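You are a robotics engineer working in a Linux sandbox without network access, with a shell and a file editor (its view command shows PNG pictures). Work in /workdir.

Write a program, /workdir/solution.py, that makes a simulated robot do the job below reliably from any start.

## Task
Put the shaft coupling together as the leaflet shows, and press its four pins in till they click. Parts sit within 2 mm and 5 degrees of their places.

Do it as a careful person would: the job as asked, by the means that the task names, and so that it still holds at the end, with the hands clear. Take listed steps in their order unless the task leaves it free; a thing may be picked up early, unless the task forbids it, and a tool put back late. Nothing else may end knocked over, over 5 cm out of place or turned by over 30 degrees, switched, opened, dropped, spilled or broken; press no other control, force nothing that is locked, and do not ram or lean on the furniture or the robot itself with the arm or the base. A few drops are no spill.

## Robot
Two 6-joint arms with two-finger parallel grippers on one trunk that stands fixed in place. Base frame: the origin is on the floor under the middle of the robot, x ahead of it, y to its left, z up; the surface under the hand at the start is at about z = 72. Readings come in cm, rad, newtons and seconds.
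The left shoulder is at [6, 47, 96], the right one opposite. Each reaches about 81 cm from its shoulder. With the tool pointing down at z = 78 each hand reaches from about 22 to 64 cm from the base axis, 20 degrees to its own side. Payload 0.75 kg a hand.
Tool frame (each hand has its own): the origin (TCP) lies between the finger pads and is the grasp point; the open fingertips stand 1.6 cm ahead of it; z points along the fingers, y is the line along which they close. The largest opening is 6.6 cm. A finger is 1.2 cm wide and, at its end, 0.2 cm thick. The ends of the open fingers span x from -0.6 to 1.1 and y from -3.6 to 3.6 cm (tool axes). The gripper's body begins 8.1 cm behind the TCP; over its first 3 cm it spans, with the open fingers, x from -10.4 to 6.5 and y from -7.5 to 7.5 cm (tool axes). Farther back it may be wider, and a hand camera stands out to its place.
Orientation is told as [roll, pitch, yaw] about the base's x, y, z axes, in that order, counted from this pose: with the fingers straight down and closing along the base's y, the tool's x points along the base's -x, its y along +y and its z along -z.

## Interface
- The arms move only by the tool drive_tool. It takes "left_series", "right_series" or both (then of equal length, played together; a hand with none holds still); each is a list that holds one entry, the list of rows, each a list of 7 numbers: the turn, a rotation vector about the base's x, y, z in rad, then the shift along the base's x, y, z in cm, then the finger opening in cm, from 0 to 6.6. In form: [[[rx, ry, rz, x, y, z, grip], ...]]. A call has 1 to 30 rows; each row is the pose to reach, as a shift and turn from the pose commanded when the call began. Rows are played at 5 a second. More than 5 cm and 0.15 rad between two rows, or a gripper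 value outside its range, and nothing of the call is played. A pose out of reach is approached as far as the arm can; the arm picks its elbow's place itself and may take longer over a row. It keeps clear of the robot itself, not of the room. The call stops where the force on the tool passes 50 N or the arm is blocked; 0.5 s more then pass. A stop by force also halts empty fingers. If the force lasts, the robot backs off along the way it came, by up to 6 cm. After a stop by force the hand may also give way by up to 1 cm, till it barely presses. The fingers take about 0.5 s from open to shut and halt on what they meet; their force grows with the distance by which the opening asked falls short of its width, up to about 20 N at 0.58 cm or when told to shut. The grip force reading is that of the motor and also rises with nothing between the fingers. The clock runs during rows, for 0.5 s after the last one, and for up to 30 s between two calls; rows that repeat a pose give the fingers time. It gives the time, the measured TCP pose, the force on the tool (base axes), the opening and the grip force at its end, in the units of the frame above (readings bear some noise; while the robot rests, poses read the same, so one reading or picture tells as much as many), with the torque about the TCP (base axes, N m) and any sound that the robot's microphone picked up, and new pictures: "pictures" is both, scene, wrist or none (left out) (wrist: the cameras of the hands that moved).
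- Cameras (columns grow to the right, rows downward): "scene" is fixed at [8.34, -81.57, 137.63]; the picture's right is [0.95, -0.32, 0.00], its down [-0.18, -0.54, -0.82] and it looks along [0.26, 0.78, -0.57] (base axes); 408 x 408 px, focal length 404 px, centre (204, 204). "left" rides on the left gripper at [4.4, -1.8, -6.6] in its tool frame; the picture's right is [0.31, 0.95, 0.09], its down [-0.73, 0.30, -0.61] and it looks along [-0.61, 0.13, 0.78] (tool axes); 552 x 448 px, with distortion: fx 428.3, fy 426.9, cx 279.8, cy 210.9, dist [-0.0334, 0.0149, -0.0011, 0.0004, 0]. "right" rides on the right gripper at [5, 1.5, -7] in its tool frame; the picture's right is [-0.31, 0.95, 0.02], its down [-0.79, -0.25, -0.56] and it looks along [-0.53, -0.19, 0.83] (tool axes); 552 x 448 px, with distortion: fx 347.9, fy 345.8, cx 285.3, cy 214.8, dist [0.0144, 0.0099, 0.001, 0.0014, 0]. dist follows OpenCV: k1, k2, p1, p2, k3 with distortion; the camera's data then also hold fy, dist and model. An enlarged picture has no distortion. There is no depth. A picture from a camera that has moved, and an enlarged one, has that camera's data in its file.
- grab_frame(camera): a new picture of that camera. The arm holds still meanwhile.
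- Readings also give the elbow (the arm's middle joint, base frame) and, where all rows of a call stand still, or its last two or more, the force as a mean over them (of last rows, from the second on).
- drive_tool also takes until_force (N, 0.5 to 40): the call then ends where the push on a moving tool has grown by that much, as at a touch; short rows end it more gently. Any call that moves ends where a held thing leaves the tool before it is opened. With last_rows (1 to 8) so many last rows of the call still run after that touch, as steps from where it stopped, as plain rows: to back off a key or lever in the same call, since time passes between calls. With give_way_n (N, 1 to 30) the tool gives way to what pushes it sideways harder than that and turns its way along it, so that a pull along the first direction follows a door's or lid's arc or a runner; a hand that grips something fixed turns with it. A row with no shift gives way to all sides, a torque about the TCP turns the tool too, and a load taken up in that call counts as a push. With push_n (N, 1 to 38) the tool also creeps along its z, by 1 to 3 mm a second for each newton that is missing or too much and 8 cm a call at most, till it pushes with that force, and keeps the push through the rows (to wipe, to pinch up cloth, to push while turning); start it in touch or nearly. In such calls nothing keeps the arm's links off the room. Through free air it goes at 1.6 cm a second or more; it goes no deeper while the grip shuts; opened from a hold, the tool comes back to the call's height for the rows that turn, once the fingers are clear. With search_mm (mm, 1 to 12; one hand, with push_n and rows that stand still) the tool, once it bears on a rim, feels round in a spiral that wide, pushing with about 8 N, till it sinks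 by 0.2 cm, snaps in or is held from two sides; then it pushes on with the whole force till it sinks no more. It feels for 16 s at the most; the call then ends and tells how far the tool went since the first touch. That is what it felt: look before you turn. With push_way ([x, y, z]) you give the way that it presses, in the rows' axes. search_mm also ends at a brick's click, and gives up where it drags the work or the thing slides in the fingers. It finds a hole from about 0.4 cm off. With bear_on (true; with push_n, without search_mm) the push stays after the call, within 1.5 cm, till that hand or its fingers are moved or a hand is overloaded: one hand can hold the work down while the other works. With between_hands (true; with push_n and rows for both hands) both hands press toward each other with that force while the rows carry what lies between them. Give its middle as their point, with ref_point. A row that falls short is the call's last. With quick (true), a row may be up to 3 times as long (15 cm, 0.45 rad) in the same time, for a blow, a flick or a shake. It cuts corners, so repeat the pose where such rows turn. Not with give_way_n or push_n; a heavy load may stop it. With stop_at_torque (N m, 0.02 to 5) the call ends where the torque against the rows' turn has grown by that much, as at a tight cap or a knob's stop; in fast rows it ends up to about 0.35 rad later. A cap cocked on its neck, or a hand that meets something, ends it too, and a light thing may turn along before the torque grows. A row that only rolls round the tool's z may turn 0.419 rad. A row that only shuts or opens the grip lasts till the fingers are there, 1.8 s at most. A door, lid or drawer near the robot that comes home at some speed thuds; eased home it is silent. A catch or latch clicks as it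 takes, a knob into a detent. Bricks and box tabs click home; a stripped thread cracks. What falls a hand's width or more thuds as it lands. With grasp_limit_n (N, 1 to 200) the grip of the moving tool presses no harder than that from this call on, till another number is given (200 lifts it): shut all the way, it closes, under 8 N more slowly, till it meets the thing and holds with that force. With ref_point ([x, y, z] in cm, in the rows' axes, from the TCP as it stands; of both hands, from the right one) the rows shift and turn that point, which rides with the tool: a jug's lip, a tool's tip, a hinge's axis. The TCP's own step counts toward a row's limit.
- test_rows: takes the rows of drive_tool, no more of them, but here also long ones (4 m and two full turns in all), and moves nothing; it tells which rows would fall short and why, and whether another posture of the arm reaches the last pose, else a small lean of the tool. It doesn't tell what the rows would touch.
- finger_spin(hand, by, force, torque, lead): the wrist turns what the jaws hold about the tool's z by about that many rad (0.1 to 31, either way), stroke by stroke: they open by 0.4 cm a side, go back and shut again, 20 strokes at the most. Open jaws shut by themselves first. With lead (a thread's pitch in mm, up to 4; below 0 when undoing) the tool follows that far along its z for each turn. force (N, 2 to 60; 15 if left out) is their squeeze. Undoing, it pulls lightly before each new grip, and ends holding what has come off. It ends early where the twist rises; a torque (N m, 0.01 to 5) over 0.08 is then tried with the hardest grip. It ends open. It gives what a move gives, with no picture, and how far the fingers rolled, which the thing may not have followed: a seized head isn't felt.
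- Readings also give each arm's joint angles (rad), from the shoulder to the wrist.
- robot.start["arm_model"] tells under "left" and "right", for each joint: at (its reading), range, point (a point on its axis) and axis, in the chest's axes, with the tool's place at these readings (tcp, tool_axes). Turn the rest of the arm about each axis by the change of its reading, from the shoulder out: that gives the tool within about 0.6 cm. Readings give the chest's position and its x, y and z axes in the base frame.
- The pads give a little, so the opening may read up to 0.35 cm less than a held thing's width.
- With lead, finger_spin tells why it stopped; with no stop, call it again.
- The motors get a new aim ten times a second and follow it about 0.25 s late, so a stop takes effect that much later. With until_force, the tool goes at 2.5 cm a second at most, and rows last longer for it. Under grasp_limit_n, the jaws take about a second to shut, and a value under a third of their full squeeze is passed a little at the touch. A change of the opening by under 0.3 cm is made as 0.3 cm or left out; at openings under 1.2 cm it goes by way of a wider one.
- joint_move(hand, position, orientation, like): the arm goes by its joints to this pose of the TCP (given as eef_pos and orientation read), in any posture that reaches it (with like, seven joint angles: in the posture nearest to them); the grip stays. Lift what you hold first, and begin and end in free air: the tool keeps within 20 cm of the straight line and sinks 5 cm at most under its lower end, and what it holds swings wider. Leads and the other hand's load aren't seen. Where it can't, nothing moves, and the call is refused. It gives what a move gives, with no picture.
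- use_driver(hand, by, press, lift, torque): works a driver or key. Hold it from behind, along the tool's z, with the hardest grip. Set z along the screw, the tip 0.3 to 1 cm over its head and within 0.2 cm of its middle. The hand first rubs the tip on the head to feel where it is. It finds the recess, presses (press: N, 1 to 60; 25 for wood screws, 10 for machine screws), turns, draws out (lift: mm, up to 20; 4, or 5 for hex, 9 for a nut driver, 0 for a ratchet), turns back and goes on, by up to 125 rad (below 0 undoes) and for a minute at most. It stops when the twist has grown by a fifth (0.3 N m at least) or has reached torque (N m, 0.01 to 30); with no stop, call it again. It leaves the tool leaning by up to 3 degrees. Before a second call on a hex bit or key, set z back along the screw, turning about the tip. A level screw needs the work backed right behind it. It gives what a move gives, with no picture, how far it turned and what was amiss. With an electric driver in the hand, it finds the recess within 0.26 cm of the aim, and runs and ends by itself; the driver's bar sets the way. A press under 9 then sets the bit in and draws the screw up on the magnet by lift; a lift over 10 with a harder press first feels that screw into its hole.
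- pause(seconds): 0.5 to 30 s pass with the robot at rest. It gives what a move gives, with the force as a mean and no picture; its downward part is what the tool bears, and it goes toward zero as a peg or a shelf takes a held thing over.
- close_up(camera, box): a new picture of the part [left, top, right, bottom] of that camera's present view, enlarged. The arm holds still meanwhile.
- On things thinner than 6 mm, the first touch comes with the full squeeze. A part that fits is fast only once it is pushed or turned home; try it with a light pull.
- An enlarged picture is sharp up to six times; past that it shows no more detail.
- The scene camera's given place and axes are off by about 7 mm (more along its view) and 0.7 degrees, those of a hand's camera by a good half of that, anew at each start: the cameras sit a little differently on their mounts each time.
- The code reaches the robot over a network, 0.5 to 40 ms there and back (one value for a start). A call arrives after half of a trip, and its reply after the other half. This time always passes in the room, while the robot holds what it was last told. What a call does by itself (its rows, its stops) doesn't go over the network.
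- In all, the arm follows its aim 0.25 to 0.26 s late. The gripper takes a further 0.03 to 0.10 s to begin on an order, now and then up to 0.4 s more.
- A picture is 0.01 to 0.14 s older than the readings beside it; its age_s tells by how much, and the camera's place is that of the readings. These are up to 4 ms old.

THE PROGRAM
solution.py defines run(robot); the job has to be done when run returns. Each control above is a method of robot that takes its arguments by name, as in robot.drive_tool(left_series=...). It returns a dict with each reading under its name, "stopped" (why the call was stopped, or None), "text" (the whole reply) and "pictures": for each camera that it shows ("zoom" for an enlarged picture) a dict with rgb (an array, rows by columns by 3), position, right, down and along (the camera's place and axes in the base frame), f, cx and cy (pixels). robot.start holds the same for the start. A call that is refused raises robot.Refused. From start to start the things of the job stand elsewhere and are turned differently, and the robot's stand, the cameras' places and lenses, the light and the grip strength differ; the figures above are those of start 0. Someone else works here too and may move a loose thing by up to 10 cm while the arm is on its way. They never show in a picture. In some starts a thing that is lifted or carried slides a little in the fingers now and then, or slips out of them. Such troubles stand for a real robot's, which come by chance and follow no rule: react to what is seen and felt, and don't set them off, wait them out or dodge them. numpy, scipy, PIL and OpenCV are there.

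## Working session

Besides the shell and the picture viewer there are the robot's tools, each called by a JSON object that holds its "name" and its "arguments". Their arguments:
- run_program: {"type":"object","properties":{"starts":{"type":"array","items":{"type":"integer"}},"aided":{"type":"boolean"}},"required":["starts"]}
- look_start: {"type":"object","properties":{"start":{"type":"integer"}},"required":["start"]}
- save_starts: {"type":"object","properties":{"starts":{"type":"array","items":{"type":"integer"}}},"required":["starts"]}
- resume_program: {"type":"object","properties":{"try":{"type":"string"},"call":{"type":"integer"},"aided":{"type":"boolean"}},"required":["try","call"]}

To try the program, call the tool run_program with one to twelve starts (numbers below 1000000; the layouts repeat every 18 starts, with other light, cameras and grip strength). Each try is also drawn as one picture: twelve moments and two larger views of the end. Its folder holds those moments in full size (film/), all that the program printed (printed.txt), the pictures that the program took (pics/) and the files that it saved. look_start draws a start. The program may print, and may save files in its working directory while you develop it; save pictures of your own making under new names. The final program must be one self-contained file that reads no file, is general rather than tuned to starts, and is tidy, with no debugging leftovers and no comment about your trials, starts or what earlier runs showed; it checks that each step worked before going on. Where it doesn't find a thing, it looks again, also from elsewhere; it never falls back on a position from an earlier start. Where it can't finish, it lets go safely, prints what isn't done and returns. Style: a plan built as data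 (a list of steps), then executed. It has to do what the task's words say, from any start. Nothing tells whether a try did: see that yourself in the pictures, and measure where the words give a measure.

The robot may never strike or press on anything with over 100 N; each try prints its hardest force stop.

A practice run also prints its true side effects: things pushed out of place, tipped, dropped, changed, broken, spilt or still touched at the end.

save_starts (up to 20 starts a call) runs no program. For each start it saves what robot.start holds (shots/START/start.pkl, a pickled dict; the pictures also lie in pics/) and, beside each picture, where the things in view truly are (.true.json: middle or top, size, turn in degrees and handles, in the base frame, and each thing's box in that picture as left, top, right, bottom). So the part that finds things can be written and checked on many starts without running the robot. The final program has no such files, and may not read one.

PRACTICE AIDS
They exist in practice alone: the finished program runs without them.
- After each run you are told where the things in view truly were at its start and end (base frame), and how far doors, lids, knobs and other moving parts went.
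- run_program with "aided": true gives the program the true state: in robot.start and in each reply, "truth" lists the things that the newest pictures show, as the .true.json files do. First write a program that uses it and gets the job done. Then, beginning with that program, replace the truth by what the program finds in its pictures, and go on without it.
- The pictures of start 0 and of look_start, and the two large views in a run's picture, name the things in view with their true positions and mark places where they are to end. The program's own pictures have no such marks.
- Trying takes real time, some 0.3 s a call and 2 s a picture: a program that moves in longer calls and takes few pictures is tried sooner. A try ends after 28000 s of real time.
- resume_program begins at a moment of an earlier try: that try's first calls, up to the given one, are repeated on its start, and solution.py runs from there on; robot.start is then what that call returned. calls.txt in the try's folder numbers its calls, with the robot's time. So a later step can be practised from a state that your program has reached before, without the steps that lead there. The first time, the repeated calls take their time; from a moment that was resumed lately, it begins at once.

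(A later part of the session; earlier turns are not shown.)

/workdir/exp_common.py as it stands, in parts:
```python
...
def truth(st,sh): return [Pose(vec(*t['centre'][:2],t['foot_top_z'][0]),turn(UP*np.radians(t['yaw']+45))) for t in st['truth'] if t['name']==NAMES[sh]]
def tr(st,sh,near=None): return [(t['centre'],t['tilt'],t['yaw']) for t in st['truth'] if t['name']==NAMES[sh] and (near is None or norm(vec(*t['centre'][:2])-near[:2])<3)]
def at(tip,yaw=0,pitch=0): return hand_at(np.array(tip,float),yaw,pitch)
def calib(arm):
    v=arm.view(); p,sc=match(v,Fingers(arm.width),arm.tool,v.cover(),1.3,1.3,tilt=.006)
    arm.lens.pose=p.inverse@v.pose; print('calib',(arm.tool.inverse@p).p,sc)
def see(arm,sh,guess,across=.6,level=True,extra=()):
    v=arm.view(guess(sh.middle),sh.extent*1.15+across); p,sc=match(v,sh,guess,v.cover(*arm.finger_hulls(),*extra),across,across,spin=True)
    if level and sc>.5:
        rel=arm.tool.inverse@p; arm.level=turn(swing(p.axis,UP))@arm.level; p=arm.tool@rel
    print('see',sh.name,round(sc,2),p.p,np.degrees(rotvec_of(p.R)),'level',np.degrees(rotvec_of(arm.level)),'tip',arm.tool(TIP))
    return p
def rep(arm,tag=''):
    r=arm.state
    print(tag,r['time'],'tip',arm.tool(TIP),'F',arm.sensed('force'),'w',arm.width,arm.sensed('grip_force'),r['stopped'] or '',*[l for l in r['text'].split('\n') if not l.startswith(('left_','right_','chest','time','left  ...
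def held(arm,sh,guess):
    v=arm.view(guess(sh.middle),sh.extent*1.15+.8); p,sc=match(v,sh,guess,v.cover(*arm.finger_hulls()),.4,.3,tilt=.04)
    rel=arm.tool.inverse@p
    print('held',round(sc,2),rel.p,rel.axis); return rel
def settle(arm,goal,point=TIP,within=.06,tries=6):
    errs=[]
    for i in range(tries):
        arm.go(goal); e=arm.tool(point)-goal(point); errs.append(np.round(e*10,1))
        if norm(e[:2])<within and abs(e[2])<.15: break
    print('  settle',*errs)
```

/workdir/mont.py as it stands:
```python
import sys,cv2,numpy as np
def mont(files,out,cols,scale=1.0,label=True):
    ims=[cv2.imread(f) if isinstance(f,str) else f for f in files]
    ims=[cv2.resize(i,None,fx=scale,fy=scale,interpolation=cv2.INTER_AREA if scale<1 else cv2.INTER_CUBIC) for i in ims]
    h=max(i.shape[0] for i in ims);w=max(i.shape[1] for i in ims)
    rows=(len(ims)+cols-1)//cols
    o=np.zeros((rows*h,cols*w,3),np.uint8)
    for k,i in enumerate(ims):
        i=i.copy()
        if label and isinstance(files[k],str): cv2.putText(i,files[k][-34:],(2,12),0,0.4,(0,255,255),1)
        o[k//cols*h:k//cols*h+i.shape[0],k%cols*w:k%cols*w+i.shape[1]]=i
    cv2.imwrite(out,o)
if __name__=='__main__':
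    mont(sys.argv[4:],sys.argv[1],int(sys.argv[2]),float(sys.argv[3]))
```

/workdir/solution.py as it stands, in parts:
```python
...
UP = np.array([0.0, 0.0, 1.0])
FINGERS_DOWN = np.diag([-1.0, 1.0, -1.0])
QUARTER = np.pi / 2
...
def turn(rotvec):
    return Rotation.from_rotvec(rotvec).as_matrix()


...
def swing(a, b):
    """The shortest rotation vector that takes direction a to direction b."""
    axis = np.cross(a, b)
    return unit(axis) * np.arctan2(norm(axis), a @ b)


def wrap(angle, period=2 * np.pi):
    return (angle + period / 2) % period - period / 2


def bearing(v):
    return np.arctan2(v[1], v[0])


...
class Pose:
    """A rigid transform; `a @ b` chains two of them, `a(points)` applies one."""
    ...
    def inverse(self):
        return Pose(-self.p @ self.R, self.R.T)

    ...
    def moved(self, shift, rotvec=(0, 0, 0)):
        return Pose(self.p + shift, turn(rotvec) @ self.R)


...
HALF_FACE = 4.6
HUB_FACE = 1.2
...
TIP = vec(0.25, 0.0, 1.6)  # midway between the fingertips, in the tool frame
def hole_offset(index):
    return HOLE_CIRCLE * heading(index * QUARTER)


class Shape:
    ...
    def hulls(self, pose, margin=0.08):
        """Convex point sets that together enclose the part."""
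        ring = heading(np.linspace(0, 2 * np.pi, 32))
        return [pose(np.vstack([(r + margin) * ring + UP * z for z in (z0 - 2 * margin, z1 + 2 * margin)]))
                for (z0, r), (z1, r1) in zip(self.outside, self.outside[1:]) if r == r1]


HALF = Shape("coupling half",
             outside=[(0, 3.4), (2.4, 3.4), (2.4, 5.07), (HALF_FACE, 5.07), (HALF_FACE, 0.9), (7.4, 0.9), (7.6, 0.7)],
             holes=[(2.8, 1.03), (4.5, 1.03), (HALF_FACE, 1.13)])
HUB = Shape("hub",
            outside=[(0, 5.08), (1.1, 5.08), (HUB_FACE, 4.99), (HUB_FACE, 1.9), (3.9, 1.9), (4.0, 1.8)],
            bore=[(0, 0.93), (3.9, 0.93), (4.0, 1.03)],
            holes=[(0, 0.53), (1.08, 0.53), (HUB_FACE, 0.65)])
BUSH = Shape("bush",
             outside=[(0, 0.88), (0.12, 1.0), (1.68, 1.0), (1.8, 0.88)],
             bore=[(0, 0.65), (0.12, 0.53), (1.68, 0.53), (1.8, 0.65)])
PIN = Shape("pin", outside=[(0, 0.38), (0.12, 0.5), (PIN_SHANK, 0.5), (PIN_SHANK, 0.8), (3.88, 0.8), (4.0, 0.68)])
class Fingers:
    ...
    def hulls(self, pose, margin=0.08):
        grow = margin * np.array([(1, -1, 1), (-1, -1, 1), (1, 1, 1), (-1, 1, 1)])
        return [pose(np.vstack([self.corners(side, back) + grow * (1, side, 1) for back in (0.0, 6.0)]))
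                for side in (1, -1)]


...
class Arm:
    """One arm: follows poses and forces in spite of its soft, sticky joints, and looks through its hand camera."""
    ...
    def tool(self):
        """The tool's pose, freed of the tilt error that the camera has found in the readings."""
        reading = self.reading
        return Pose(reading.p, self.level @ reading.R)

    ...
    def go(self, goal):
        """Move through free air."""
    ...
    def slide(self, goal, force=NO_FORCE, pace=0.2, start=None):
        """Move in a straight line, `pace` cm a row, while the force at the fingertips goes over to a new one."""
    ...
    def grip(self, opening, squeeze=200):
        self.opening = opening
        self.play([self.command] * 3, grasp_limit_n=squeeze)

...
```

View /workdir/v/a.png

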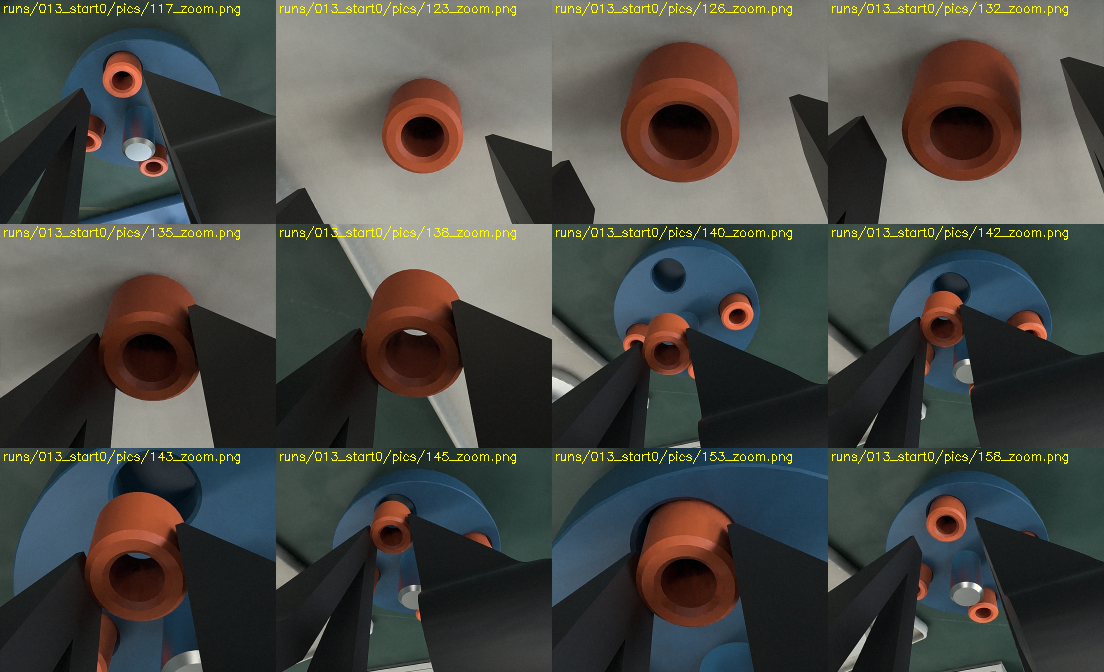

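```bash
cd /workdir; cat > exp.py <<'EOF'
def run(robot):
    st=dict(robot.start); L,R=Arm(robot,'left',st),Arm(robot,'right',st)
    half=truth(st,HALF)[0]; bushes=truth(st,BUSH); hub=truth(st,HUB)[0]; pins=truth(st,PIN)
    L.go(at([28,38,100]))
    R.go(at(bushes[1].p+UP*8)); calib(R)
    ks=sorted(range(4),key=lambda k:abs(wrap(bearing(half.R@hole_offset(k)))))
    def place(p,yaw,rel):
        Rr=turn(UP*yaw)@FINGERS_DOWN; Rr=turn(np.clip(swing(Rr@rel.axis,UP),-.08,.08))@Rr
        return Pose(p-Rr@rel.p,Rr)
    for k,b in enumerate(bushes):
        R.grip(3.6)
        R.go(at(b.p+UP*10))
        R.go(at(b.p+UP*5)); b=see(R,BUSH,b,1.5)
        R.go(at(b.p+UP*2.6)); b=see(R,BUSH,b)
        settle(R,at(b.p+UP*1.1),within=.1)
        R.grip(0,4)
        R.go(R.tool.moved(UP*11)); rel=held(R,BUSH,b.moved(UP*11))
        h=ks[k]; yaw=wrap(bearing(half.R@hole_offset(h))-.8,np.pi)+.8
        def over(z): return place(half(hole_offset(h)+UP*(HALF_FACE+z)),yaw,rel)
        R.go(over(6)); half=see(R,HALF,half,1.5,extra=BUSH.hulls(R.tool@rel))
        R.go(over(1)); half=see(R,HALF,half,.4,extra=BUSH.hulls(R.tool@rel))
        settle(R,over(.2),rel.p)
        R.slide(over(-.3),-UP*2,.12,start=over(.2)); rep(R,'down')
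        R.slide(R.tool,-UP*6); rep(R,'down6');print(tr(st,BUSH,R.tool.p))
        R.slide(R.tool)
        R.grip(2.8); R.go(R.tool.moved(UP*1.6)); R.grip(1.3); half=see(R,HALF,half)
        top=half(hole_offset(h)+UP*HALF_FACE)
        settle(R,at(top+UP*1.6,yaw)); R.slide(at(top+UP*1.3,yaw))
        for f in (2,4,6,8,10,12,16,20,24):
            z=R.tool(TIP)[2]-top[2]
            R.slide(at(top+UP*(z-.1),yaw),-UP*f); rep(R,f'press{f} {R.tool(TIP)-top} {tr(st,BUSH,top)}')
        R.slide(R.tool); R.go(R.tool.moved(UP*8)); print(tr(st,HALF),tr(st,BUSH,top))
    R.grip(6.6)
    R.go(at(half.p+UP*12,.3)); R.go(at(half.p+UP*10.3,.3)); half=see(R,HALF,half)
    R.go(at(hub.p+UP*12)); hub=see(R,HUB,hub,1.5)
    yaw=.3+wrap(bearing(hub.R[:,0])-bearing(half.R[:,0]),QUARTER)
    R.go(at(hub.p+UP*5,yaw)); hub=see(R,HUB,hub)
    settle(R,at(hub.p+UP*2.3,yaw)); hub=see(R,HUB,hub); R.grip(0); rep(R,'hubgrip'); rel=held(R,HUB,hub)
    R.go(R.tool.moved(UP*12)); rep(R,'hubup'); print((R.command-R.joints)*1e3,tr(st,HUB)); rel=held(R,HUB,R.tool@rel)
    spin=min(range(4),key=lambda k:abs(wrap(bearing(-(half@Pose(UP*0,turn(UP*k*QUARTER))@rel.inverse).R[:,0])-.3)))
    def over(z): return half@Pose(UP*(HALF_FACE+z),turn(UP*spin*QUARTER))@rel.inverse
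    R.go(over(7)); R.go(over(5)); R.go(over(4)); rel=held(R,HUB,R.tool@rel); settle(R,over(3.3),rel.p); print((R.command-R.joints)*1e3,R.trim*1e3,tr(st,HUB),tr(st,HALF))
    for z0,z in ((3.3,2.7),(2.7,2),(2,1),(1,.4),(.4,0)):
        R.slide(over(z),start=over(z0),pace=.12); rep(R,f'hub{z} {half.inverse((R.tool@rel).p)} {tr(st,HUB)}')
    for f in (5,10,15,20): R.slide(R.tool,-UP*f); rep(R,f'hubf{f} {half.inverse((R.tool@rel).p)} {tr(st,HUB)}')
    R.slide(R.tool); R.grip(6); R.trim*=0; R.go(R.tool.moved(UP*8)); see(R,HUB,half.moved(UP*HALF_FACE)); print(tr(st,HUB),tr(st,HALF)); R.go(at([28,-40,98]))
    hub=truth(st,HUB)[0]
    L.go(at(pins[1].p+UP*10)); calib(L)
    for h,b in enumerate(pins):
        L.grip(3.4)
        L.go(at(b.p+UP*14))
        L.go(at(b.p+UP*7)); b=see(L,PIN,b,1.5)
        L.go(at(b.p+UP*4.8)); b=see(L,PIN,b)
        settle(L,at(b.p+UP*3.2),within=.08)
        L.grip(0,7); rep(L,'pingrip'); L.grip(0); rep(L,'pingrip'); rel=held(L,PIN,b)
        L.go(L.tool.moved(UP*13)); rel=held(L,PIN,L.tool@rel)
        yaw=wrap(bearing(hub.R@hole_offset(h))+.8,np.pi)-.8
        def over(z): return place(hub(hole_offset(h)+UP*(HUB_FACE+z)),yaw,rel)
        L.go(over(6)); hub=see(L,HUB,hub,1.5,extra=PIN.hulls(L.tool@rel))
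        L.go(over(3)); hub=see(L,HUB,hub,.6,extra=PIN.hulls(L.tool@rel))
        L.go(over(1)); hub=see(L,HUB,hub,.4,extra=PIN.hulls(L.tool@rel)); rel=held(L,PIN,L.tool@rel)
        settle(L,over(.2),rel.p); top=hub(hole_offset(h)+UP*(HUB_FACE+1.2))
        for z0,z in ((.2,-.4),(-.4,-1),(-1,-1.5)):
            L.slide(over(z),start=over(z0),pace=.12); rep(L,f'pin{z} {hub.inverse((L.tool@rel).p)-hole_offset(h)} {tr(st,PIN,top)}')
        L.slide(L.tool,-UP*5); rep(L,f'pin5N {tr(st,PIN,top)}')
        L.slide(L.tool); L.grip(2.6); L.go(L.tool.moved(UP*1.6)); L.grip(0); hub=see(L,HUB,hub); top=hub(hole_offset(h)+UP*(HUB_FACE+1.2))
        settle(L,at(top+UP*1.7,yaw)); L.slide(at(top+UP*1.2,yaw))
        for f in (2,4,6,8,10,12,16,20,24,28,32):
            z=L.tool(TIP)[2]-top[2]
            L.slide(at(top+UP*(z-.1),yaw),-UP*f); rep(L,f'press{f} {L.tool(TIP)-top} {tr(st,PIN,top)}')
        print([k for k in st if not k.startswith(('left','right'))])
        L.slide(L.tool); L.go(L.tool.moved(UP*8)); print(tr(st,HALF),tr(st,HUB),tr(st,PIN,top))
EOF
cat src/[a-e]_*.py exp_common.py exp.py > solution.py
```

```text
(no output)
```

{"name": "run_program", "arguments": {"starts": [0], "aided": true}}

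```text
start 0: the program ran to its end; ended at 491 s after 419 calls; force stops 0; side effects: none; picture: runs/014_start0/film.png
truly, at the start (base frame, cm): coupling half middle [32.0, -2.9, 75.8], turned -50.0 degrees; coupling hub middle [37.3, -22.1, 74.4], turned -140.0 degrees; rubber bush middle [24.4, -18.1, 73.3], turned 38.0 degrees; rubber bush middle [27.0, -24.7, 73.3], turned -86.0 degrees; rubber bush middle [27.9, -28.9, 73.3], turned 54.0 degrees; rubber bush middle [28.6, -33.5, 73.3], turned 22.0 degrees; coupling pin middle [32.7, 30.0, 74.4], turned 12.0 degrees; coupling pin middle [34.9, 22.3, 74.4], turned -179.0 degrees; coupling pin middle [43.2, 30.0, 74.4], turned 86.0 degrees; coupling pin middle [45.9, 23.9, 74.4], turned 94.0 degrees; coupling pin tray middle [39.6, 26.4, 73.0], turned -80.0 degrees; flapped carton near flap middle [59.3, 5.7, 81.4], turned to 186.0 degrees (shut 0.0, open 186.0); coupling bush tray middle [32.2, -25.7, 72.7], turned -78.0 degrees; shaft coupling leaflet middle [61.1, -27.6, 85.3], turned -92.0 degrees; steel sleeve middle [65.0, 37.4, 79.0], turned 101.0 degrees; steel sleeve middle [67.3, 35.8, 79.5], turned 48.0 degrees
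truly, at the end (base frame, cm): coupling half middle [34.7, 2.4, 75.8], turned -74.0 degrees; coupling hub middle [34.7, 2.4, 78.9], turned -165.0 degrees; coupling pin middle [30.3, -9.0, 72.7], turned 14.0 degrees; coupling pin middle [38.9, -4.4, 72.7], turned -153.0 degrees; coupling pin middle [32.9, -0.7, 77.3], turned 21.0 degrees; coupling pin middle [32.0, -11.3, 72.7], turned 145.0 degrees; coupling bush tray middle [32.2, -25.7, 72.7], turned -78.0 degrees; flapped carton near flap middle [59.3, 5.7, 81.4], turned to 186.0 degrees (shut 0.0, open 186.0); coupling pin tray middle [39.6, 26.4, 73.0], turned -80.0 degrees; shaft coupling leaflet middle [61.1, -27.6, 85.3], turned -92.0 degrees; crumpled plastic bag middle [74.6, 2.6, 84.2]; flapped carton middle [74.2, 4.0, 77.0], turned -97.0 degrees
truly, parts that move: flapped carton near flap turns from 0 (shut) to 186 (open) degrees: 186 at the start, 186 to 186 on the way, 186 at the end; flapped carton right flap turns from 0 (shut) to 178 (open) degrees: 165.4 at the start, 165.4 to 165.4 on the way, 165.4 at the end
9 75.53] F [3.7, -1.5, 0.2] w 1.45 17.1 
held 0.62 [0.45 0.04 4.78] [-0.01 -0.01 -1.  ]
held 0.76 [0.45 0.05 4.78] [-0.01 -0.01 -1.  ]
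see hub 0.18 [35.66 -5.77 73.07] [  0.17  -8.73 -66.29] level [-2.04 -1.51  0.  ] tip [28.43 -4.46 85.41]
see hub 0.17 [36.69 -6.17 72.4 ] [ -4.61 -10.64 -33.48] level [-2.04 -1.51  0.  ] tip [32.27 -6.62 80.37]
see hub 0.17 [36.54 -6.33 71.66] [ -5.03  -2.53 -32.21] level [-2.04 -1.51  0.  ] tip [33.45 -6.24 78.66]
held 0.77 [0.45 0.04 4.78] [-0.01 -0.01 -1.  ]
  settle [-14.8  27.1  10.9] [-12.9  23.4  13.6] [-12.5  25.2  13.5] [-12.6  25.4  14.3] [-15.5  28.1   7.9] [-12.9  25.1  13.5]
pin-0.4 [-2.26  1.24  3.43] [([32.7, -7.4, 77.3], 3, 101.0)] 422.2 tip [33.47 -6.6  78.26] F [-3.3, 5.6, -1.2] w 1.45 16.9 
pin-1 [-1.9   1.07  3.02] [([32.9, -7.8, 77.0], 3, 101.0)] 424.2 tip [33.68 -6.93 77.89] F [0.4, -3.2, 0.4] w 1.45 17.4 
pin-1.5 [-2.24  1.28  2.62] [([32.8, -7.5, 76.5], 3, 101.0)] 426.1 tip [33.52 -6.66 77.46] F [0.0, -0.8, -1.2] w 1.45 16.6 
pin5N [([32.6, -7.0, 75.7], 2, 101.0)] 427.6 tip [33.32 -6.19 76.63] F [-1.2, 0.8, -1.6] w 1.45 17.4 
see hub 0.11 [36.65 -6.6  71.76] [  0.2   -5.59 -52.2 ] level [-2.04 -1.51  0.  ] tip [33.53 -6.45 79.22]
  settle [-9.8 15.5 27.4] [-9.2 19.5 19.1] [-9.  19.7 19.6] [-9.2 19.2 21.8] [-7.5 15.8 31.5] [-8.8 17.9 25.8]
press2 [-1.2   2.57  3.27] [] 445.6 tip [32.48 -6.09 77.27] F [4.7, -9.6, -2.4] w 0.0 16.0 
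press4 [-0.96  2.02  4.41] [] 449.4 tip [32.72 -6.63 78.41] F [4.1, -5.6, -0.3] w 0.0 15.5 
press6 [-1.21  2.52  4.06] [] 452.5 tip [32.47 -6.14 78.06] F [3.8, -6.8, -1.0] w 0.0 16.1 
press8 [-1.19  2.56  3.71] [] 456.3 tip [32.49 -6.1  77.71] F [2.1, -4.9, -0.1] w 0.0 15.9 
press10 [-1.25  2.57  3.33] [] 460.2 tip [32.43 -6.08 77.33] F [0.0, 1.0, -0.3] w 0.0 15.7 
press12 [-1.12  2.39  3.69] [] 464.0 tip [32.57 -6.26 77.69] F [1.3, -2.3, 1.7] w 0.0 15.5 
press16 [-1.4   2.94  2.65] [] 467.6 tip [32.28 -5.72 76.64] F [0.0, 0.5, 0.2] w 0.0 15.7 
press20 [-1.34  2.85  2.35] [] 471.8 tip [32.34 -5.81 76.35] F [-1.0, 1.1, 0.7] w 0.0 16.0 
press24 [-1.48  3.32  0.83] [] 475.8 tip [32.2  -5.33 74.82] F [2.4, -6.1, -0.9] w 0.0 15.5 
press28 [-1.45  3.41  0.21] [] 480.4 tip [32.23 -5.25 74.21] F [-1.9, 4.7, 1.7] w 0.0 15.8 
press32 [-1.6   3.74 -0.7 ] [] 485.0 tip [32.09 -4.91 73.29] F [-3.6, 5.9, 1.9] w 0.0 15.9 
['stopped', 'text', 'time', 'chest position', 'chest axes', 'truth', 'pictures', 'arm_model', 'heard']
[([34.7, 2.4, 75.8], 0, -74.0)] [([34.7, 2.4, 78.9], 0, -165.0)] []
```

```bash
cd /workdir; f=runs/014_start0/printed.txt; (head -40 $f; echo ...; sed -n '/hubgrip/,$p' $f | head -60) | grep -v '^see' | sed 's/  */ /g; s/None//; s/tip \[[^]]*\]//'
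```

```text
calib [ 0.04 -0.67 -0.19] 0.9773290125273678
 settle [ 0.4 -0.2 0.3]
held 0.49 [0.37 0.01 2.78] [ 0. -0.02 -1. ]
 settle [ 0.4 -0.2 -0. ]
down 18.1  F [1.9, 0.6, 3.4] w 1.77 2.4 
down6 19.4  F [-0.6, -0.2, 0.5] w 1.77 2.6 
[([35.4, -3.4, 77.1], 2, 31.0)]
 settle [-0.6 0. 0.1] [-0.9 0.1 -0.1] [-0.5 0.6 0.6] [0. 0.8 0.2] [ 0.4 -0.7 -0.1] [-0.5 -0.2 -0.1]
press2 [0.01 0.03 1.44] [([35.4, -3.4, 77.1], 2, 32.0)] 31.3  F [-3.4, -2.9, 2.8] w 1.29 0.4 
press4 [0.03 0.03 1.43] [([35.4, -3.4, 77.1], 1, 32.0)] 32.4  F [-1.0, -1.0, 4.1] w 1.27 0.1 
press6 [0.04 0.03 1.36] [([35.4, -3.4, 77.1], 0, 32.0)] 33.5  F [2.2, 2.6, 7.7] w 1.29 0.6 
press8 [0.03 0.01 1.35] [([35.4, -3.4, 77.1], 0, 32.0)] 34.7  F [-4.0, -2.1, 6.9] w 1.31 0.6 
press10 [0.03 0.01 1.34] [([35.4, -3.4, 77.1], 0, 32.0)] 35.8  F [-3.2, -1.0, 7.5] w 1.31 0.3 
press12 [0.05 0.01 1.32] [([35.4, -3.4, 77.1], 0, 32.0)] 36.9  F [-0.7, 2.2, 8.7] w 1.31 0.9 
press16 [ 0.06 -0.13 1.09] [([35.5, -3.5, 76.9], 1, 32.0)] 38.2  F [-0.5, 3.4, 14.5] w 1.31 0.8 
press20 [ 0.1 -0.29 0.49] [([35.5, -3.7, 76.3], 1, 33.0)] 39.6  F [0.7, 4.3, 15.5] w 1.31 0.1 
press24 [ 0.13 -0.49 -0.17] [([35.6, -3.8, 75.8], 2, 33.0)] 40.9  F [-4.5, -2.5, 21.8] w 1.31 0.8 
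[([32.1, -3.3, 75.8], 0, -52.0)] [([35.6, -3.8, 75.9], 0, 33.0)]
 settle [-0.5 -0.6 -0.2]
held 0.45 [0.05 0.04 2.6 ] [ 0.02 -0.04 -1. ]
 settle [-1.2 0.8 0.3] [ 0.6 0.2 -0.1] [ 0.6 -0.3 0.5] [0.1 0.7 0.6] [ 0.2 -1. -0.1] [ 0.7 -0.2 0.4]
down 65.2  F [1.3, 2.2, 6.3] w 1.79 2.8 
down6 66.5  F [1.5, 3.7, 5.0] w 1.79 2.9 
[([32.5, 0.1, 77.1], 2, -9.0)]
 settle [ 0.2 -0.8 0. ] [ 0. 0.3 -0.8]
press2 [0.01 0. 1.32] [([32.5, 0.0, 77.0], 0, -9.0)] 75.4  F [-1.5, -2.3, 2.7] w 1.31 0.7 
press4 [ 0.02 -0. 1.32] [([32.5, 0.0, 77.0], 0, -9.0)] 76.5  F [-1.6, -1.3, 2.3] w 1.33 1.0 
press6 [-0. -0.07 1.21] [([32.5, 0.0, 76.9], 0, -9.0)] 77.7  F [-2.2, -2.6, 5.1] w 1.33 0.5 
press8 [ 0.04 -0.05 1.2 ] [([32.5, 0.0, 76.9], 0, -9.0)] 78.8  F [-0.4, 1.1, 7.3] w 1.33 1.0 
press10 [ 0.03 -0.06 1.19] [([32.5, 0.0, 76.9], 0, -9.0)] 79.9  F [-3.1, -2.1, 7.8] w 1.31 0.6 
...
hubgrip 183.2  F [2.9, 0.6, -0.2] w 3.66 20.2 
held 0.73 [ 0.19 -0.01 3.83] [ 0. 0.01 -1. ]
hubup 184.4  F [1.3, 0.0, -4.9] w 3.66 20.1 
[ 2.75 -34.69 -17.7 -3.56 2.28 9.27] [([37.6, -22.4, 86.2], 1, -142.0)]
held 0.83 [ 0.19 -0.01 3.82] [ 0. 0.01 -1. ]
held 0.82 [ 0.19 -0.01 3.82] [ 0. 0.01 -1. ]
 settle [ 0.5 -1.2 -1.1] [ 0.3 -0.4 -1.9] [-0.1 0.7 -0. ] [ 0.7 -0.6 -0.8] [ 0.4 -0.7 -0.4] [ 0.4 -0.5 -0.3]
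[ -1.33 -28.17 -16.16 5.57 0.93 -7.69] [ 0.46 -4.5 -2.6 2.1 0.4 -2.01] [([32.7, -4.2, 81.9], 3, -141.0)] [([32.5, -4.2, 75.8], 0, -51.0)]
hub2.7 [-0.16 -0.09 7.28] [([32.5, -4.2, 81.3], 2, -140.0)] 193.7  F [-0.4, -0.7, -0.8] w 3.66 19.9 
hub2 [-0.13 -0.03 6.48] [([32.5, -4.1, 80.5], 2, -140.0)] 195.6  F [-0.9, -0.3, -0.5] w 3.66 20.0 
hub1 [-0.07 -0.13 5.45] [([32.5, -4.2, 79.4], 2, -141.0)] 198.1  F [-1.1, 0.5, -0.7] w 3.66 19.5 
hub0.4 [-0.07 0.01 5.13] [([32.5, -4.1, 79.1], 2, -140.0)] 199.8  F [-2.0, -3.6, 0.8] w 3.66 20.3 
hub0 [ 0.04 -0.01 4.87] [([32.6, -4.1, 78.9], 1, -141.0)] 201.4  F [-0.6, -0.1, 2.4] w 3.66 20.0 
hubf5 [ 0.04 -0.01 4.88] [([32.6, -4.1, 78.9], 0, -141.0)] 202.9  F [1.4, 2.8, -1.0] w 3.66 20.3 
hubf10 [ 0.05 -0.07 4.85] [([32.6, -4.2, 78.9], 0, -140.0)] 204.4  F [-0.1, -0.2, 4.8] w 3.66 20.5 
hubf15 [ 0.08 -0.13 4.79] [([32.6, -4.2, 78.8], 1, -140.0)] 206.0  F [1.1, 3.6, 11.3] w 3.66 19.9 
hubf20 [ 0.1 -0.16 4.75] [([32.6, -4.3, 78.8], 1, -140.0)] 207.5  F [0.8, 3.8, 14.7] w 3.66 20.2 
[([32.5, -4.3, 78.9], 0, -140.0)] [([32.6, -4.3, 75.8], 0, -50.0)]
calib [-0.06 0.17 -0.35] 0.9342385739376644
 settle [-0.3 0.2 0.2]
pingrip 224.5  F [-1.3, 0.8, 1.1] w 1.54 6.2 
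pingrip 225.7  F [-1.9, 1.5, 0.6] w 1.47 20.0 
held 0.76 [0.28 0.12 4.69] [ 0.02 -0.03 -1. ]
held 0.75 [0.28 0.12 4.7 ] [ 0.02 -0.03 -1. ]
held 0.83 [0.37 0.07 4.67] [-0. -0.02 -1. ]
 settle [-5.4 9.9 24.9] [-5.3 9.5 24.9] [-5. 9.1 24.9] [-5.8 10.3 22.1] [-4.9 8.7 24.9] [-4.9 8.4 24.8]
pin-0.4 [-0.8 -0.51 3.88] [([32.1, -7.2, 82.8], 2, -83.0)] 238.3  F [-4.3, 6.7, 31.2] w 1.47 19.7 
pin-1 [-0.29 -0.62 3.7 ] [([32.0, -7.5, 82.8], 9, -84.0)] 240.0  F [-1.2, -1.7, 32.0] w 1.47 19.8 
pin-1.5 [-2.46 -1.08 -1.9 ] [] 241.8  F [-0.2, 0.0, 6.6] w 1.47 19.8 
pin5N [] 243.3  F [-0.3, 0.1, 13.4] w 1.47 20.4 
 settle [ -5.6 12.7 -15.8] [ -6.4 12.4 -13.2] [-5.6 10.6 -9.1] [-5.5 10.6 -9.5] [-5.1 10.7 -6.5] [-3.3 6.7 3.1]
press2 [-0.44 0.81 -0.03] [([31.0, -8.8, 72.7], 84, 15.0)] 256.8  F [-0.7, 0.1, 1.2] w 0.0 15.7 
press4 [-0.41 0.92 -0.73] [([31.0, -8.8, 72.7], 84, 15.0)] 258.5  F [-4.2, 6.9, 0.6] w 0.0 15.8 
press6 [-0.38 0.85 -1.37] [([31.0, -8.8, 72.7], 84, 15.0)] 260.3  F [2.5, -3.9, -1.3] w 0.0 15.2 
press8 [-0.35 0.82 -1.43] [([31.0, -8.8, 72.7], 84, 15.0)] 262.0  F [1.4, -1.6, 0.3] w 0.0 15.3 
press10 [-0.41 0.77 -1.43] [([31.0, -8.8, 72.7], 84, 15.0)] 263.8  F [-0.6, 1.9, 0.3] w 0.0 15.1 
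press12 [-0.42 0.79 -1.66] [([31.0, -8.8, 72.7], 84, 15.0)] 265.6  F [0.7, -0.8, 0.4] w 0.0 15.9 
press16 [-0.62 1.13 -2.4 ] [([31.0, -8.8, 72.7], 84, 15.0)] 267.3  F [-4.4, 8.2, 1.9] w 0.0 16.2 
press20 [-0.81 1.16 -3.14] [([31.0, -8.8, 72.7], 84, 15.0)] 269.5  F [-3.8, 6.5, 1.0] w 0.0 16.4 
press24 [-1.1 1.36 -3.92] [([31.0, -8.8, 72.7], 84, 15.0)] 271.4  F [-3.1, 5.7, 1.6] w 0.0 16.0 left hand out of reach, approached as far as the arm can: row 7 (row 7: joint 2 at its end (1 is at the shoulder); short by 0.3 cm and 0.0 rad)
press28 [-0.95 1.78 -4.85] [([31.0, -8.8, 72.7], 84, 15.0)] 274.0  F [-2.7, 5.6, 1.1] w 0.0 15.7 
press32 [-1.3 1.98 -5.86] [([31.0, -8.8, 72.7], 84, 15.0)] 276.8  F [-1.7, 5.0, 1.9] w 0.0 15.7 
['stopped', 'text', 'time', 'chest position', 'chest axes', 'truth', 'pictures', 'arm_model']
[([34.5, 1.9, 75.8], 0, -70.0)] [([34.5, 1.9, 78.9], 0, -160.0)] [([31.0, -8.8, 72.7], 84, 15.0)]
 settle [ 0.1 1.1 -0.7] [-2.1 0.5 -0.7] [-0.7 0.1 -0.2]
pingrip 292.9  F [-1.0, 0.2, 0.1] w 1.54 6.2 
pingrip 294.0  F [1.3, -0.9, -0.7] w 1.47 20.1 
held 0.73 [ 0.4 -0.11 4.77] [-0.01 0.03 -1. ]
held 0.77 [ 0.4 -0.11 4.76] [-0.01 0.03 -1. ]
```

```bash
cd /workdir; f=runs/014_start0/printed.txt; grep -n -i 'heard\|click\|thud\|left the' $f | cut -c1-260; sed -n '/hubf20/,$p' $f | head -20 | grep '^see' | sed 's/  */ /g'; grep -n '^press' $f | sed -n '15,36p' | sed 's/  */ /g; s/None//; s/tip \[[^]]*\]//'; python3 mont.py v/a.png 4 .5 $(ls runs/014_start0/pics/*zoom*.png | sed -n '25,44p')
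```

```text
204:press28 [ 0.2  -0.04  1.18] [([33.1, -1.6, 77.3], 4, 23.0)] 392.7 tip [33.06 -0.71 79.14] F [4.7, -7.5, 32.8] w 0.0 16.0  heard: snap
206:['stopped', 'text', 'time', 'chest position', 'chest axes', 'truth', 'pictures', 'arm_model', 'heard']
237:['stopped', 'text', 'time', 'chest position', 'chest axes', 'truth', 'pictures', 'arm_model', 'heard']
see hub 0.84 [32.13 -4.13 77.2 ] [ 0. 0. -9.08] level [-4.27 -3.69 0.04] tip [32.3 -4.14 87.59]
see pin 0.79 [32.83 30.53 72.35] [ 0. 0. 58.36] level [-2.01 -1.52 0. ] tip [32.68 30.02 79.41]
see pin 0.76 [32.9 30.54 72.37] [ 0. 0. 59.54] level [-2.01 -1.52 0. ] tip [32.76 30.58 77.07]
see hub 0.79 [32.81 -3.4 76.61] [ 0. 0. -92.13] level [-2.64 -0.03 0.03] tip [30.58 -4.98 86.58]
see hub 0.8 [32.88 -3.58 76.74] [ 0. -0. -91.98] level [-2.46 0.04 0.04] tip [31.63 -4.99 83.79]
see hub 0.79 [33.18 -4.04 76.71] [ 0. -0. -91.71] level [-2.44 0.01 0.04] tip [31.95 -5.47 83.75]
41:press12 [ 0.04 -0.05 1.17] [([32.5, 0.0, 76.8], 0, -9.0)] 81.0  F [-3.5, -2.7, 9.9] w 1.31 0.5 
42:press16 [ 0.02 -0.15 0.81] [([32.5, -0.1, 76.5], 1, -9.0)] 82.4  F [0.0, 5.6, 9.8] w 1.31 0.7 
43:press20 [ 0.14 -0.41 -0.07] [([32.6, -0.3, 75.8], 1, -8.0)] 83.7  F [-3.1, -2.0, 18.1] w 1.31 0.1 
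44:press24 [ 0.18 -0.47 -0.03] [([32.7, -0.3, 75.8], 0, -8.0)] 85.0  F [0.3, 3.4, 16.8] w 1.31 0.7 
58:press2 [0.07 0.08 1.45] [([31.6, -7.2, 77.1], 0, 128.0)] 117.3  F [0.2, -0.3, 3.8] w 1.27 0.4 
59:press4 [0.07 0.07 1.44] [([31.6, -7.2, 77.1], 0, 128.0)] 118.5  F [-1.9, -1.4, 5.9] w 1.27 0.2 
60:press6 [0.08 0.08 1.42] [([31.6, -7.2, 77.1], 0, 128.0)] 119.6  F [0.8, 0.9, 8.5] w 1.27 0.0 
61:press8 [0.07 0.07 1.41] [([31.6, -7.2, 77.1], 0, 128.0)] 120.7  F [-0.6, 0.3, 7.8] w 1.27 0.6 
62:press10 [ 0.07 -0. 1.29] [([31.6, -7.2, 77.0], 1, 129.0)] 121.8  F [0.0, 1.7, 7.0] w 1.27 0.2 
63:press12 [ 0.06 -0.02 1.25] [([31.6, -7.2, 76.9], 0, 128.0)] 123.0  F [-1.3, -0.6, 9.5] w 1.27 0.1 
64:press16 [ 0.08 -0.09 0.97] [([31.7, -7.3, 76.7], 1, 129.0)] 124.3  F [2.1, 3.8, 11.4] w 1.27 0.2 
65:press20 [ 0.06 -0.21 0.44] [([31.6, -7.4, 76.2], 1, 129.0)] 125.6  F [-1.4, 2.1, 14.6] w 1.27 0.2 
66:press24 [ 0.1 -0.43 -0.08] [([31.7, -7.6, 75.8], 1, 129.0)] 127.1  F [-2.4, -3.5, 26.4] w 1.27 1.1 
80:press2 [0.03 0.03 1.37] [([28.8, -3.5, 77.1], 1, 6.0)] 158.7  F [-3.5, -5.6, 5.5] w 1.38 0.8 
81:press4 [0.04 0.05 1.34] [([28.8, -3.4, 77.1], 1, 6.0)] 159.8  F [1.2, 3.2, 6.3] w 1.38 1.1 
82:press6 [0.06 0.03 1.25] [([28.8, -3.4, 77.0], 1, 6.0)] 160.9  F [0.2, 2.4, 6.8] w 1.38 0.9 
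83:press8 [0.06 0.02 1.25] [([28.8, -3.4, 77.0], 1, 6.0)] 162.1  F [-3.0, -1.7, 7.0] w 1.38 0.8 
84:press10 [ 0.05 -0.03 1.19] [([28.8, -3.5, 77.0], 1, 6.0)] 163.2  F [-2.7, -1.2, 7.5] w 1.38 0.3 
85:press12 [ 0.09 -0.03 1.08] [([28.8, -3.5, 76.9], 0, 7.0)] 164.3  F [-0.5, 3.2, 11.5] w 1.38 0.6 
86:press16 [ 0.1 -0.15 0.82] [([28.9, -3.6, 76.6], 0, 7.0)] 165.7  F [-1.3, 3.3, 12.4] w 1.38 0.8 
87:press20 [ 0.11 -0.55 -0.11] [([28.9, -3.9, 75.8], 2, 7.0)] 167.0  F [-1.5, 0.7, 12.7] w 1.36 0.4 
88:press24 [ 0.22 -0.48 -0.13] [([29.0, -3.9, 75.8], 1, 7.0)] 168.3  F [-1.9, -2.1, 31.4] w 1.29 0.0 
```

View /workdir/v/a.png

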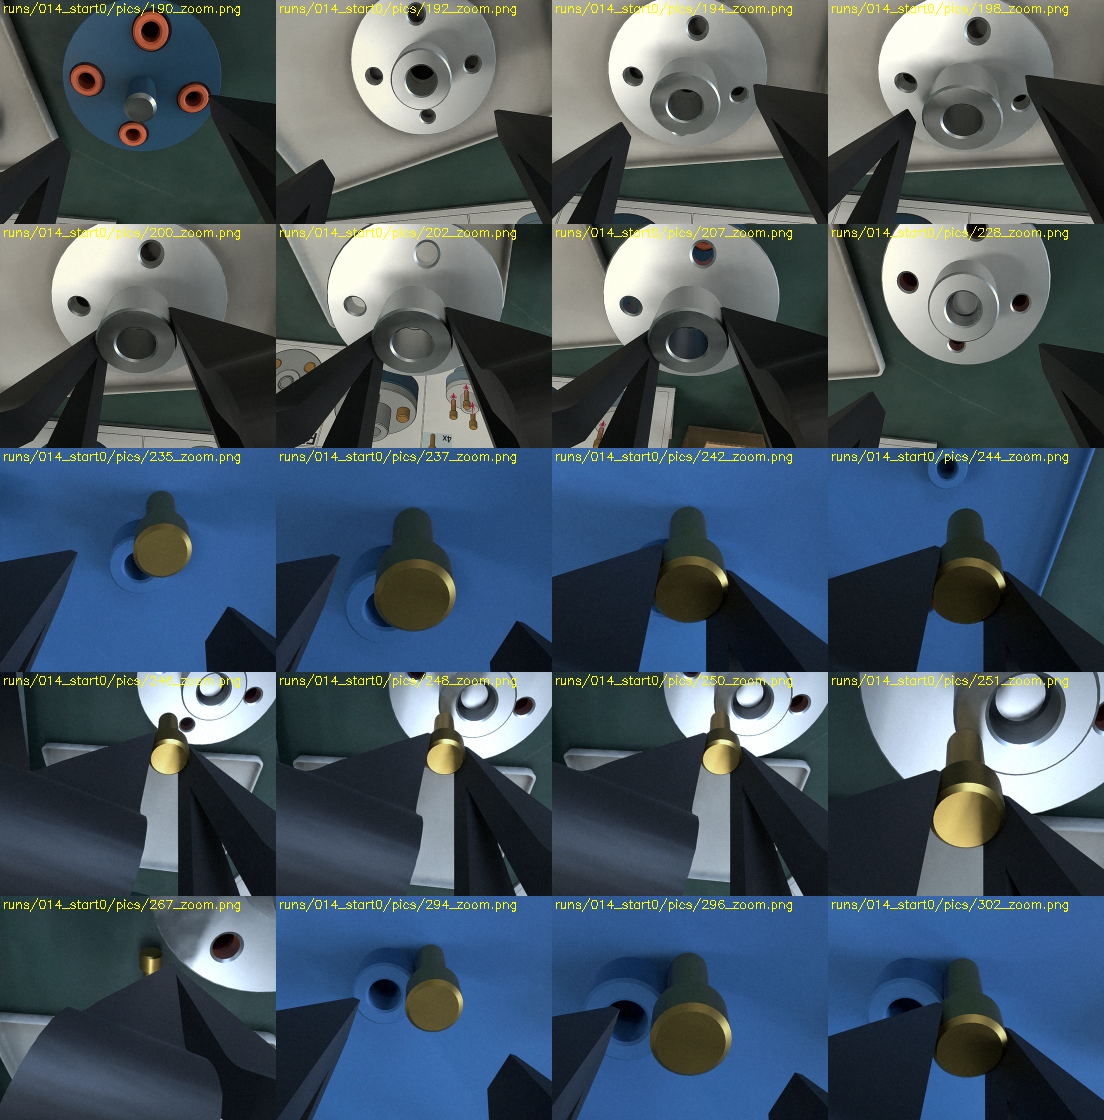

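```bash
cd /workdir; f=runs/014_start0/printed.txt; sed -n '183,207p' $f | sed 's/  */ /g'
```

```text
held 0.76 [ 0.33 -0.08 4.73] [-0. 0.02 -1. ]
see hub 0.2 [32.85 -4.22 78.1 ] [ 3.31 -1.07 -107.34] level [-1.87 -1.69 -0. ] tip [32.58 -1.83 89.34]
see hub 0.24 [33.11 -4.43 76.89] [ 3.67 -2.42 -105.62] level [-1.87 -1.69 -0. ] tip [33.99 -0.87 85.66]
see hub 0.21 [33.84 -4.6 76.55] [ 8.73 -5.79 -95.31] level [-1.87 -1.69 -0. ] tip [33.96 -1.07 82.29]
held 0.75 [ 0.34 -0.08 4.73] [-0. 0.02 -1. ]
 settle [-0.7 -0.2 -0. ] [-1.1 1.1 -2.4] [-0.5 0.2 -1. ]
pin-0.4 [-0. 0.07 1.02] [([33.6, -1.8, 79.9], 2, 24.0)] 362.8 tip [34.12 -1.2 80.84] F [-3.2, 3.4, 4.1] w 1.47 17.6 
pin-1 [ 0.04 -0.09 0.39] [([33.5, -1.9, 79.2], 2, 24.0)] 364.5 tip [34.06 -1.22 80.19] F [-0.2, -1.2, 2.6] w 1.47 17.3 
pin-1.5 [ 0.1 -0.1 0.18] [([33.5, -1.9, 79.0], 2, 24.0)] 366.2 tip [34.08 -1.26 79.98] F [-3.7, 3.4, 5.9] w 1.47 17.7 
pin5N [([33.5, -1.9, 79.0], 2, 24.0)] 367.8 tip [34.07 -1.25 79.96] F [2.5, -3.6, 3.5] w 1.47 17.7 
see hub 0.14 [33.71 -4.3 75.94] [ 4.44 -11.88 -82.79] level [-1.87 -1.69 -0. ] tip [34.1 -1.42 81.92]
 settle [ 4. -2.5 9.2] [ 3.2 -2.8 9.1] [ 3.4 -3.2 9.1] [ 3.4 -3.2 8.9] [ 3.2 -3.2 8.6] [ 3.1 -3.4 8.5]
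press2 [ 0.09 -0.03 2.21] [([33.0, -1.6, 78.4], 5, 24.0)] 381.7 tip [32.95 -0.69 80.17] F [2.4, -3.9, 8.8] w 0.0 15.9 
press4 [ 0.08 -0.15 2.19] [([33.0, -1.6, 78.3], 5, 24.0)] 382.8 tip [32.94 -0.81 80.15] F [-1.8, 4.3, 12.7] w 0.0 15.8 
press6 [ 0.08 -0.16 2.17] [([33.0, -1.6, 78.3], 5, 24.0)] 383.9 tip [32.95 -0.83 80.13] F [2.5, -4.0, 16.0] w 0.0 15.8 
press8 [ 0.09 -0.15 2.15] [([33.0, -1.6, 78.3], 5, 24.0)] 385.1 tip [32.95 -0.82 80.11] F [3.8, -5.9, 13.1] w 0.0 16.0 
press10 [ 0.08 -0.12 2.14] [([33.0, -1.6, 78.3], 5, 24.0)] 386.2 tip [32.94 -0.79 80.1 ] F [4.4, -7.0, 13.2] w 0.0 16.1 
press12 [ 0.07 -0.07 2.13] [([33.0, -1.6, 78.3], 5, 24.0)] 387.4 tip [32.93 -0.74 80.09] F [0.2, -0.4, 16.7] w 0.0 15.0 
press16 [ 0.07 -0.12 2.09] [([33.0, -1.6, 78.2], 5, 24.0)] 388.7 tip [32.94 -0.79 80.05] F [-1.4, 4.5, 20.3] w 0.0 15.7 
press20 [ 0.09 -0.08 2.07] [([33.0, -1.6, 78.2], 5, 24.0)] 390.0 tip [32.95 -0.75 80.03] F [2.5, -4.8, 20.2] w 0.0 16.1 
press24 [ 0.14 -0.03 1.39] [([33.1, -1.6, 77.5], 4, 24.0)] 391.3 tip [33.01 -0.7 79.35] F [2.3, -1.6, 25.9] w 0.0 15.4 
press28 [ 0.2 -0.04 1.18] [([33.1, -1.6, 77.3], 4, 23.0)] 392.7 tip [33.06 -0.71 79.14] F [4.7, -7.5, 32.8] w 0.0 16.0 heard: snap
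press32 [ 0.24 -0.05 1.19] [([33.1, -1.6, 77.3], 3, 24.0)] 394.0 tip [33.11 -0.72 79.15] F [-3.9, 8.7, 38.0] w 0.0 16.0 
['stopped', 'text', 'time', 'chest position', 'chest axes', 'truth', 'pictures', 'arm_model', 'heard']
[([34.6, 1.7, 75.8], 0, -72.0)] [([34.6, 1.7, 78.9], 0, -163.0)] [([33.0, -1.4, 77.3], 2, 23.0)]
```

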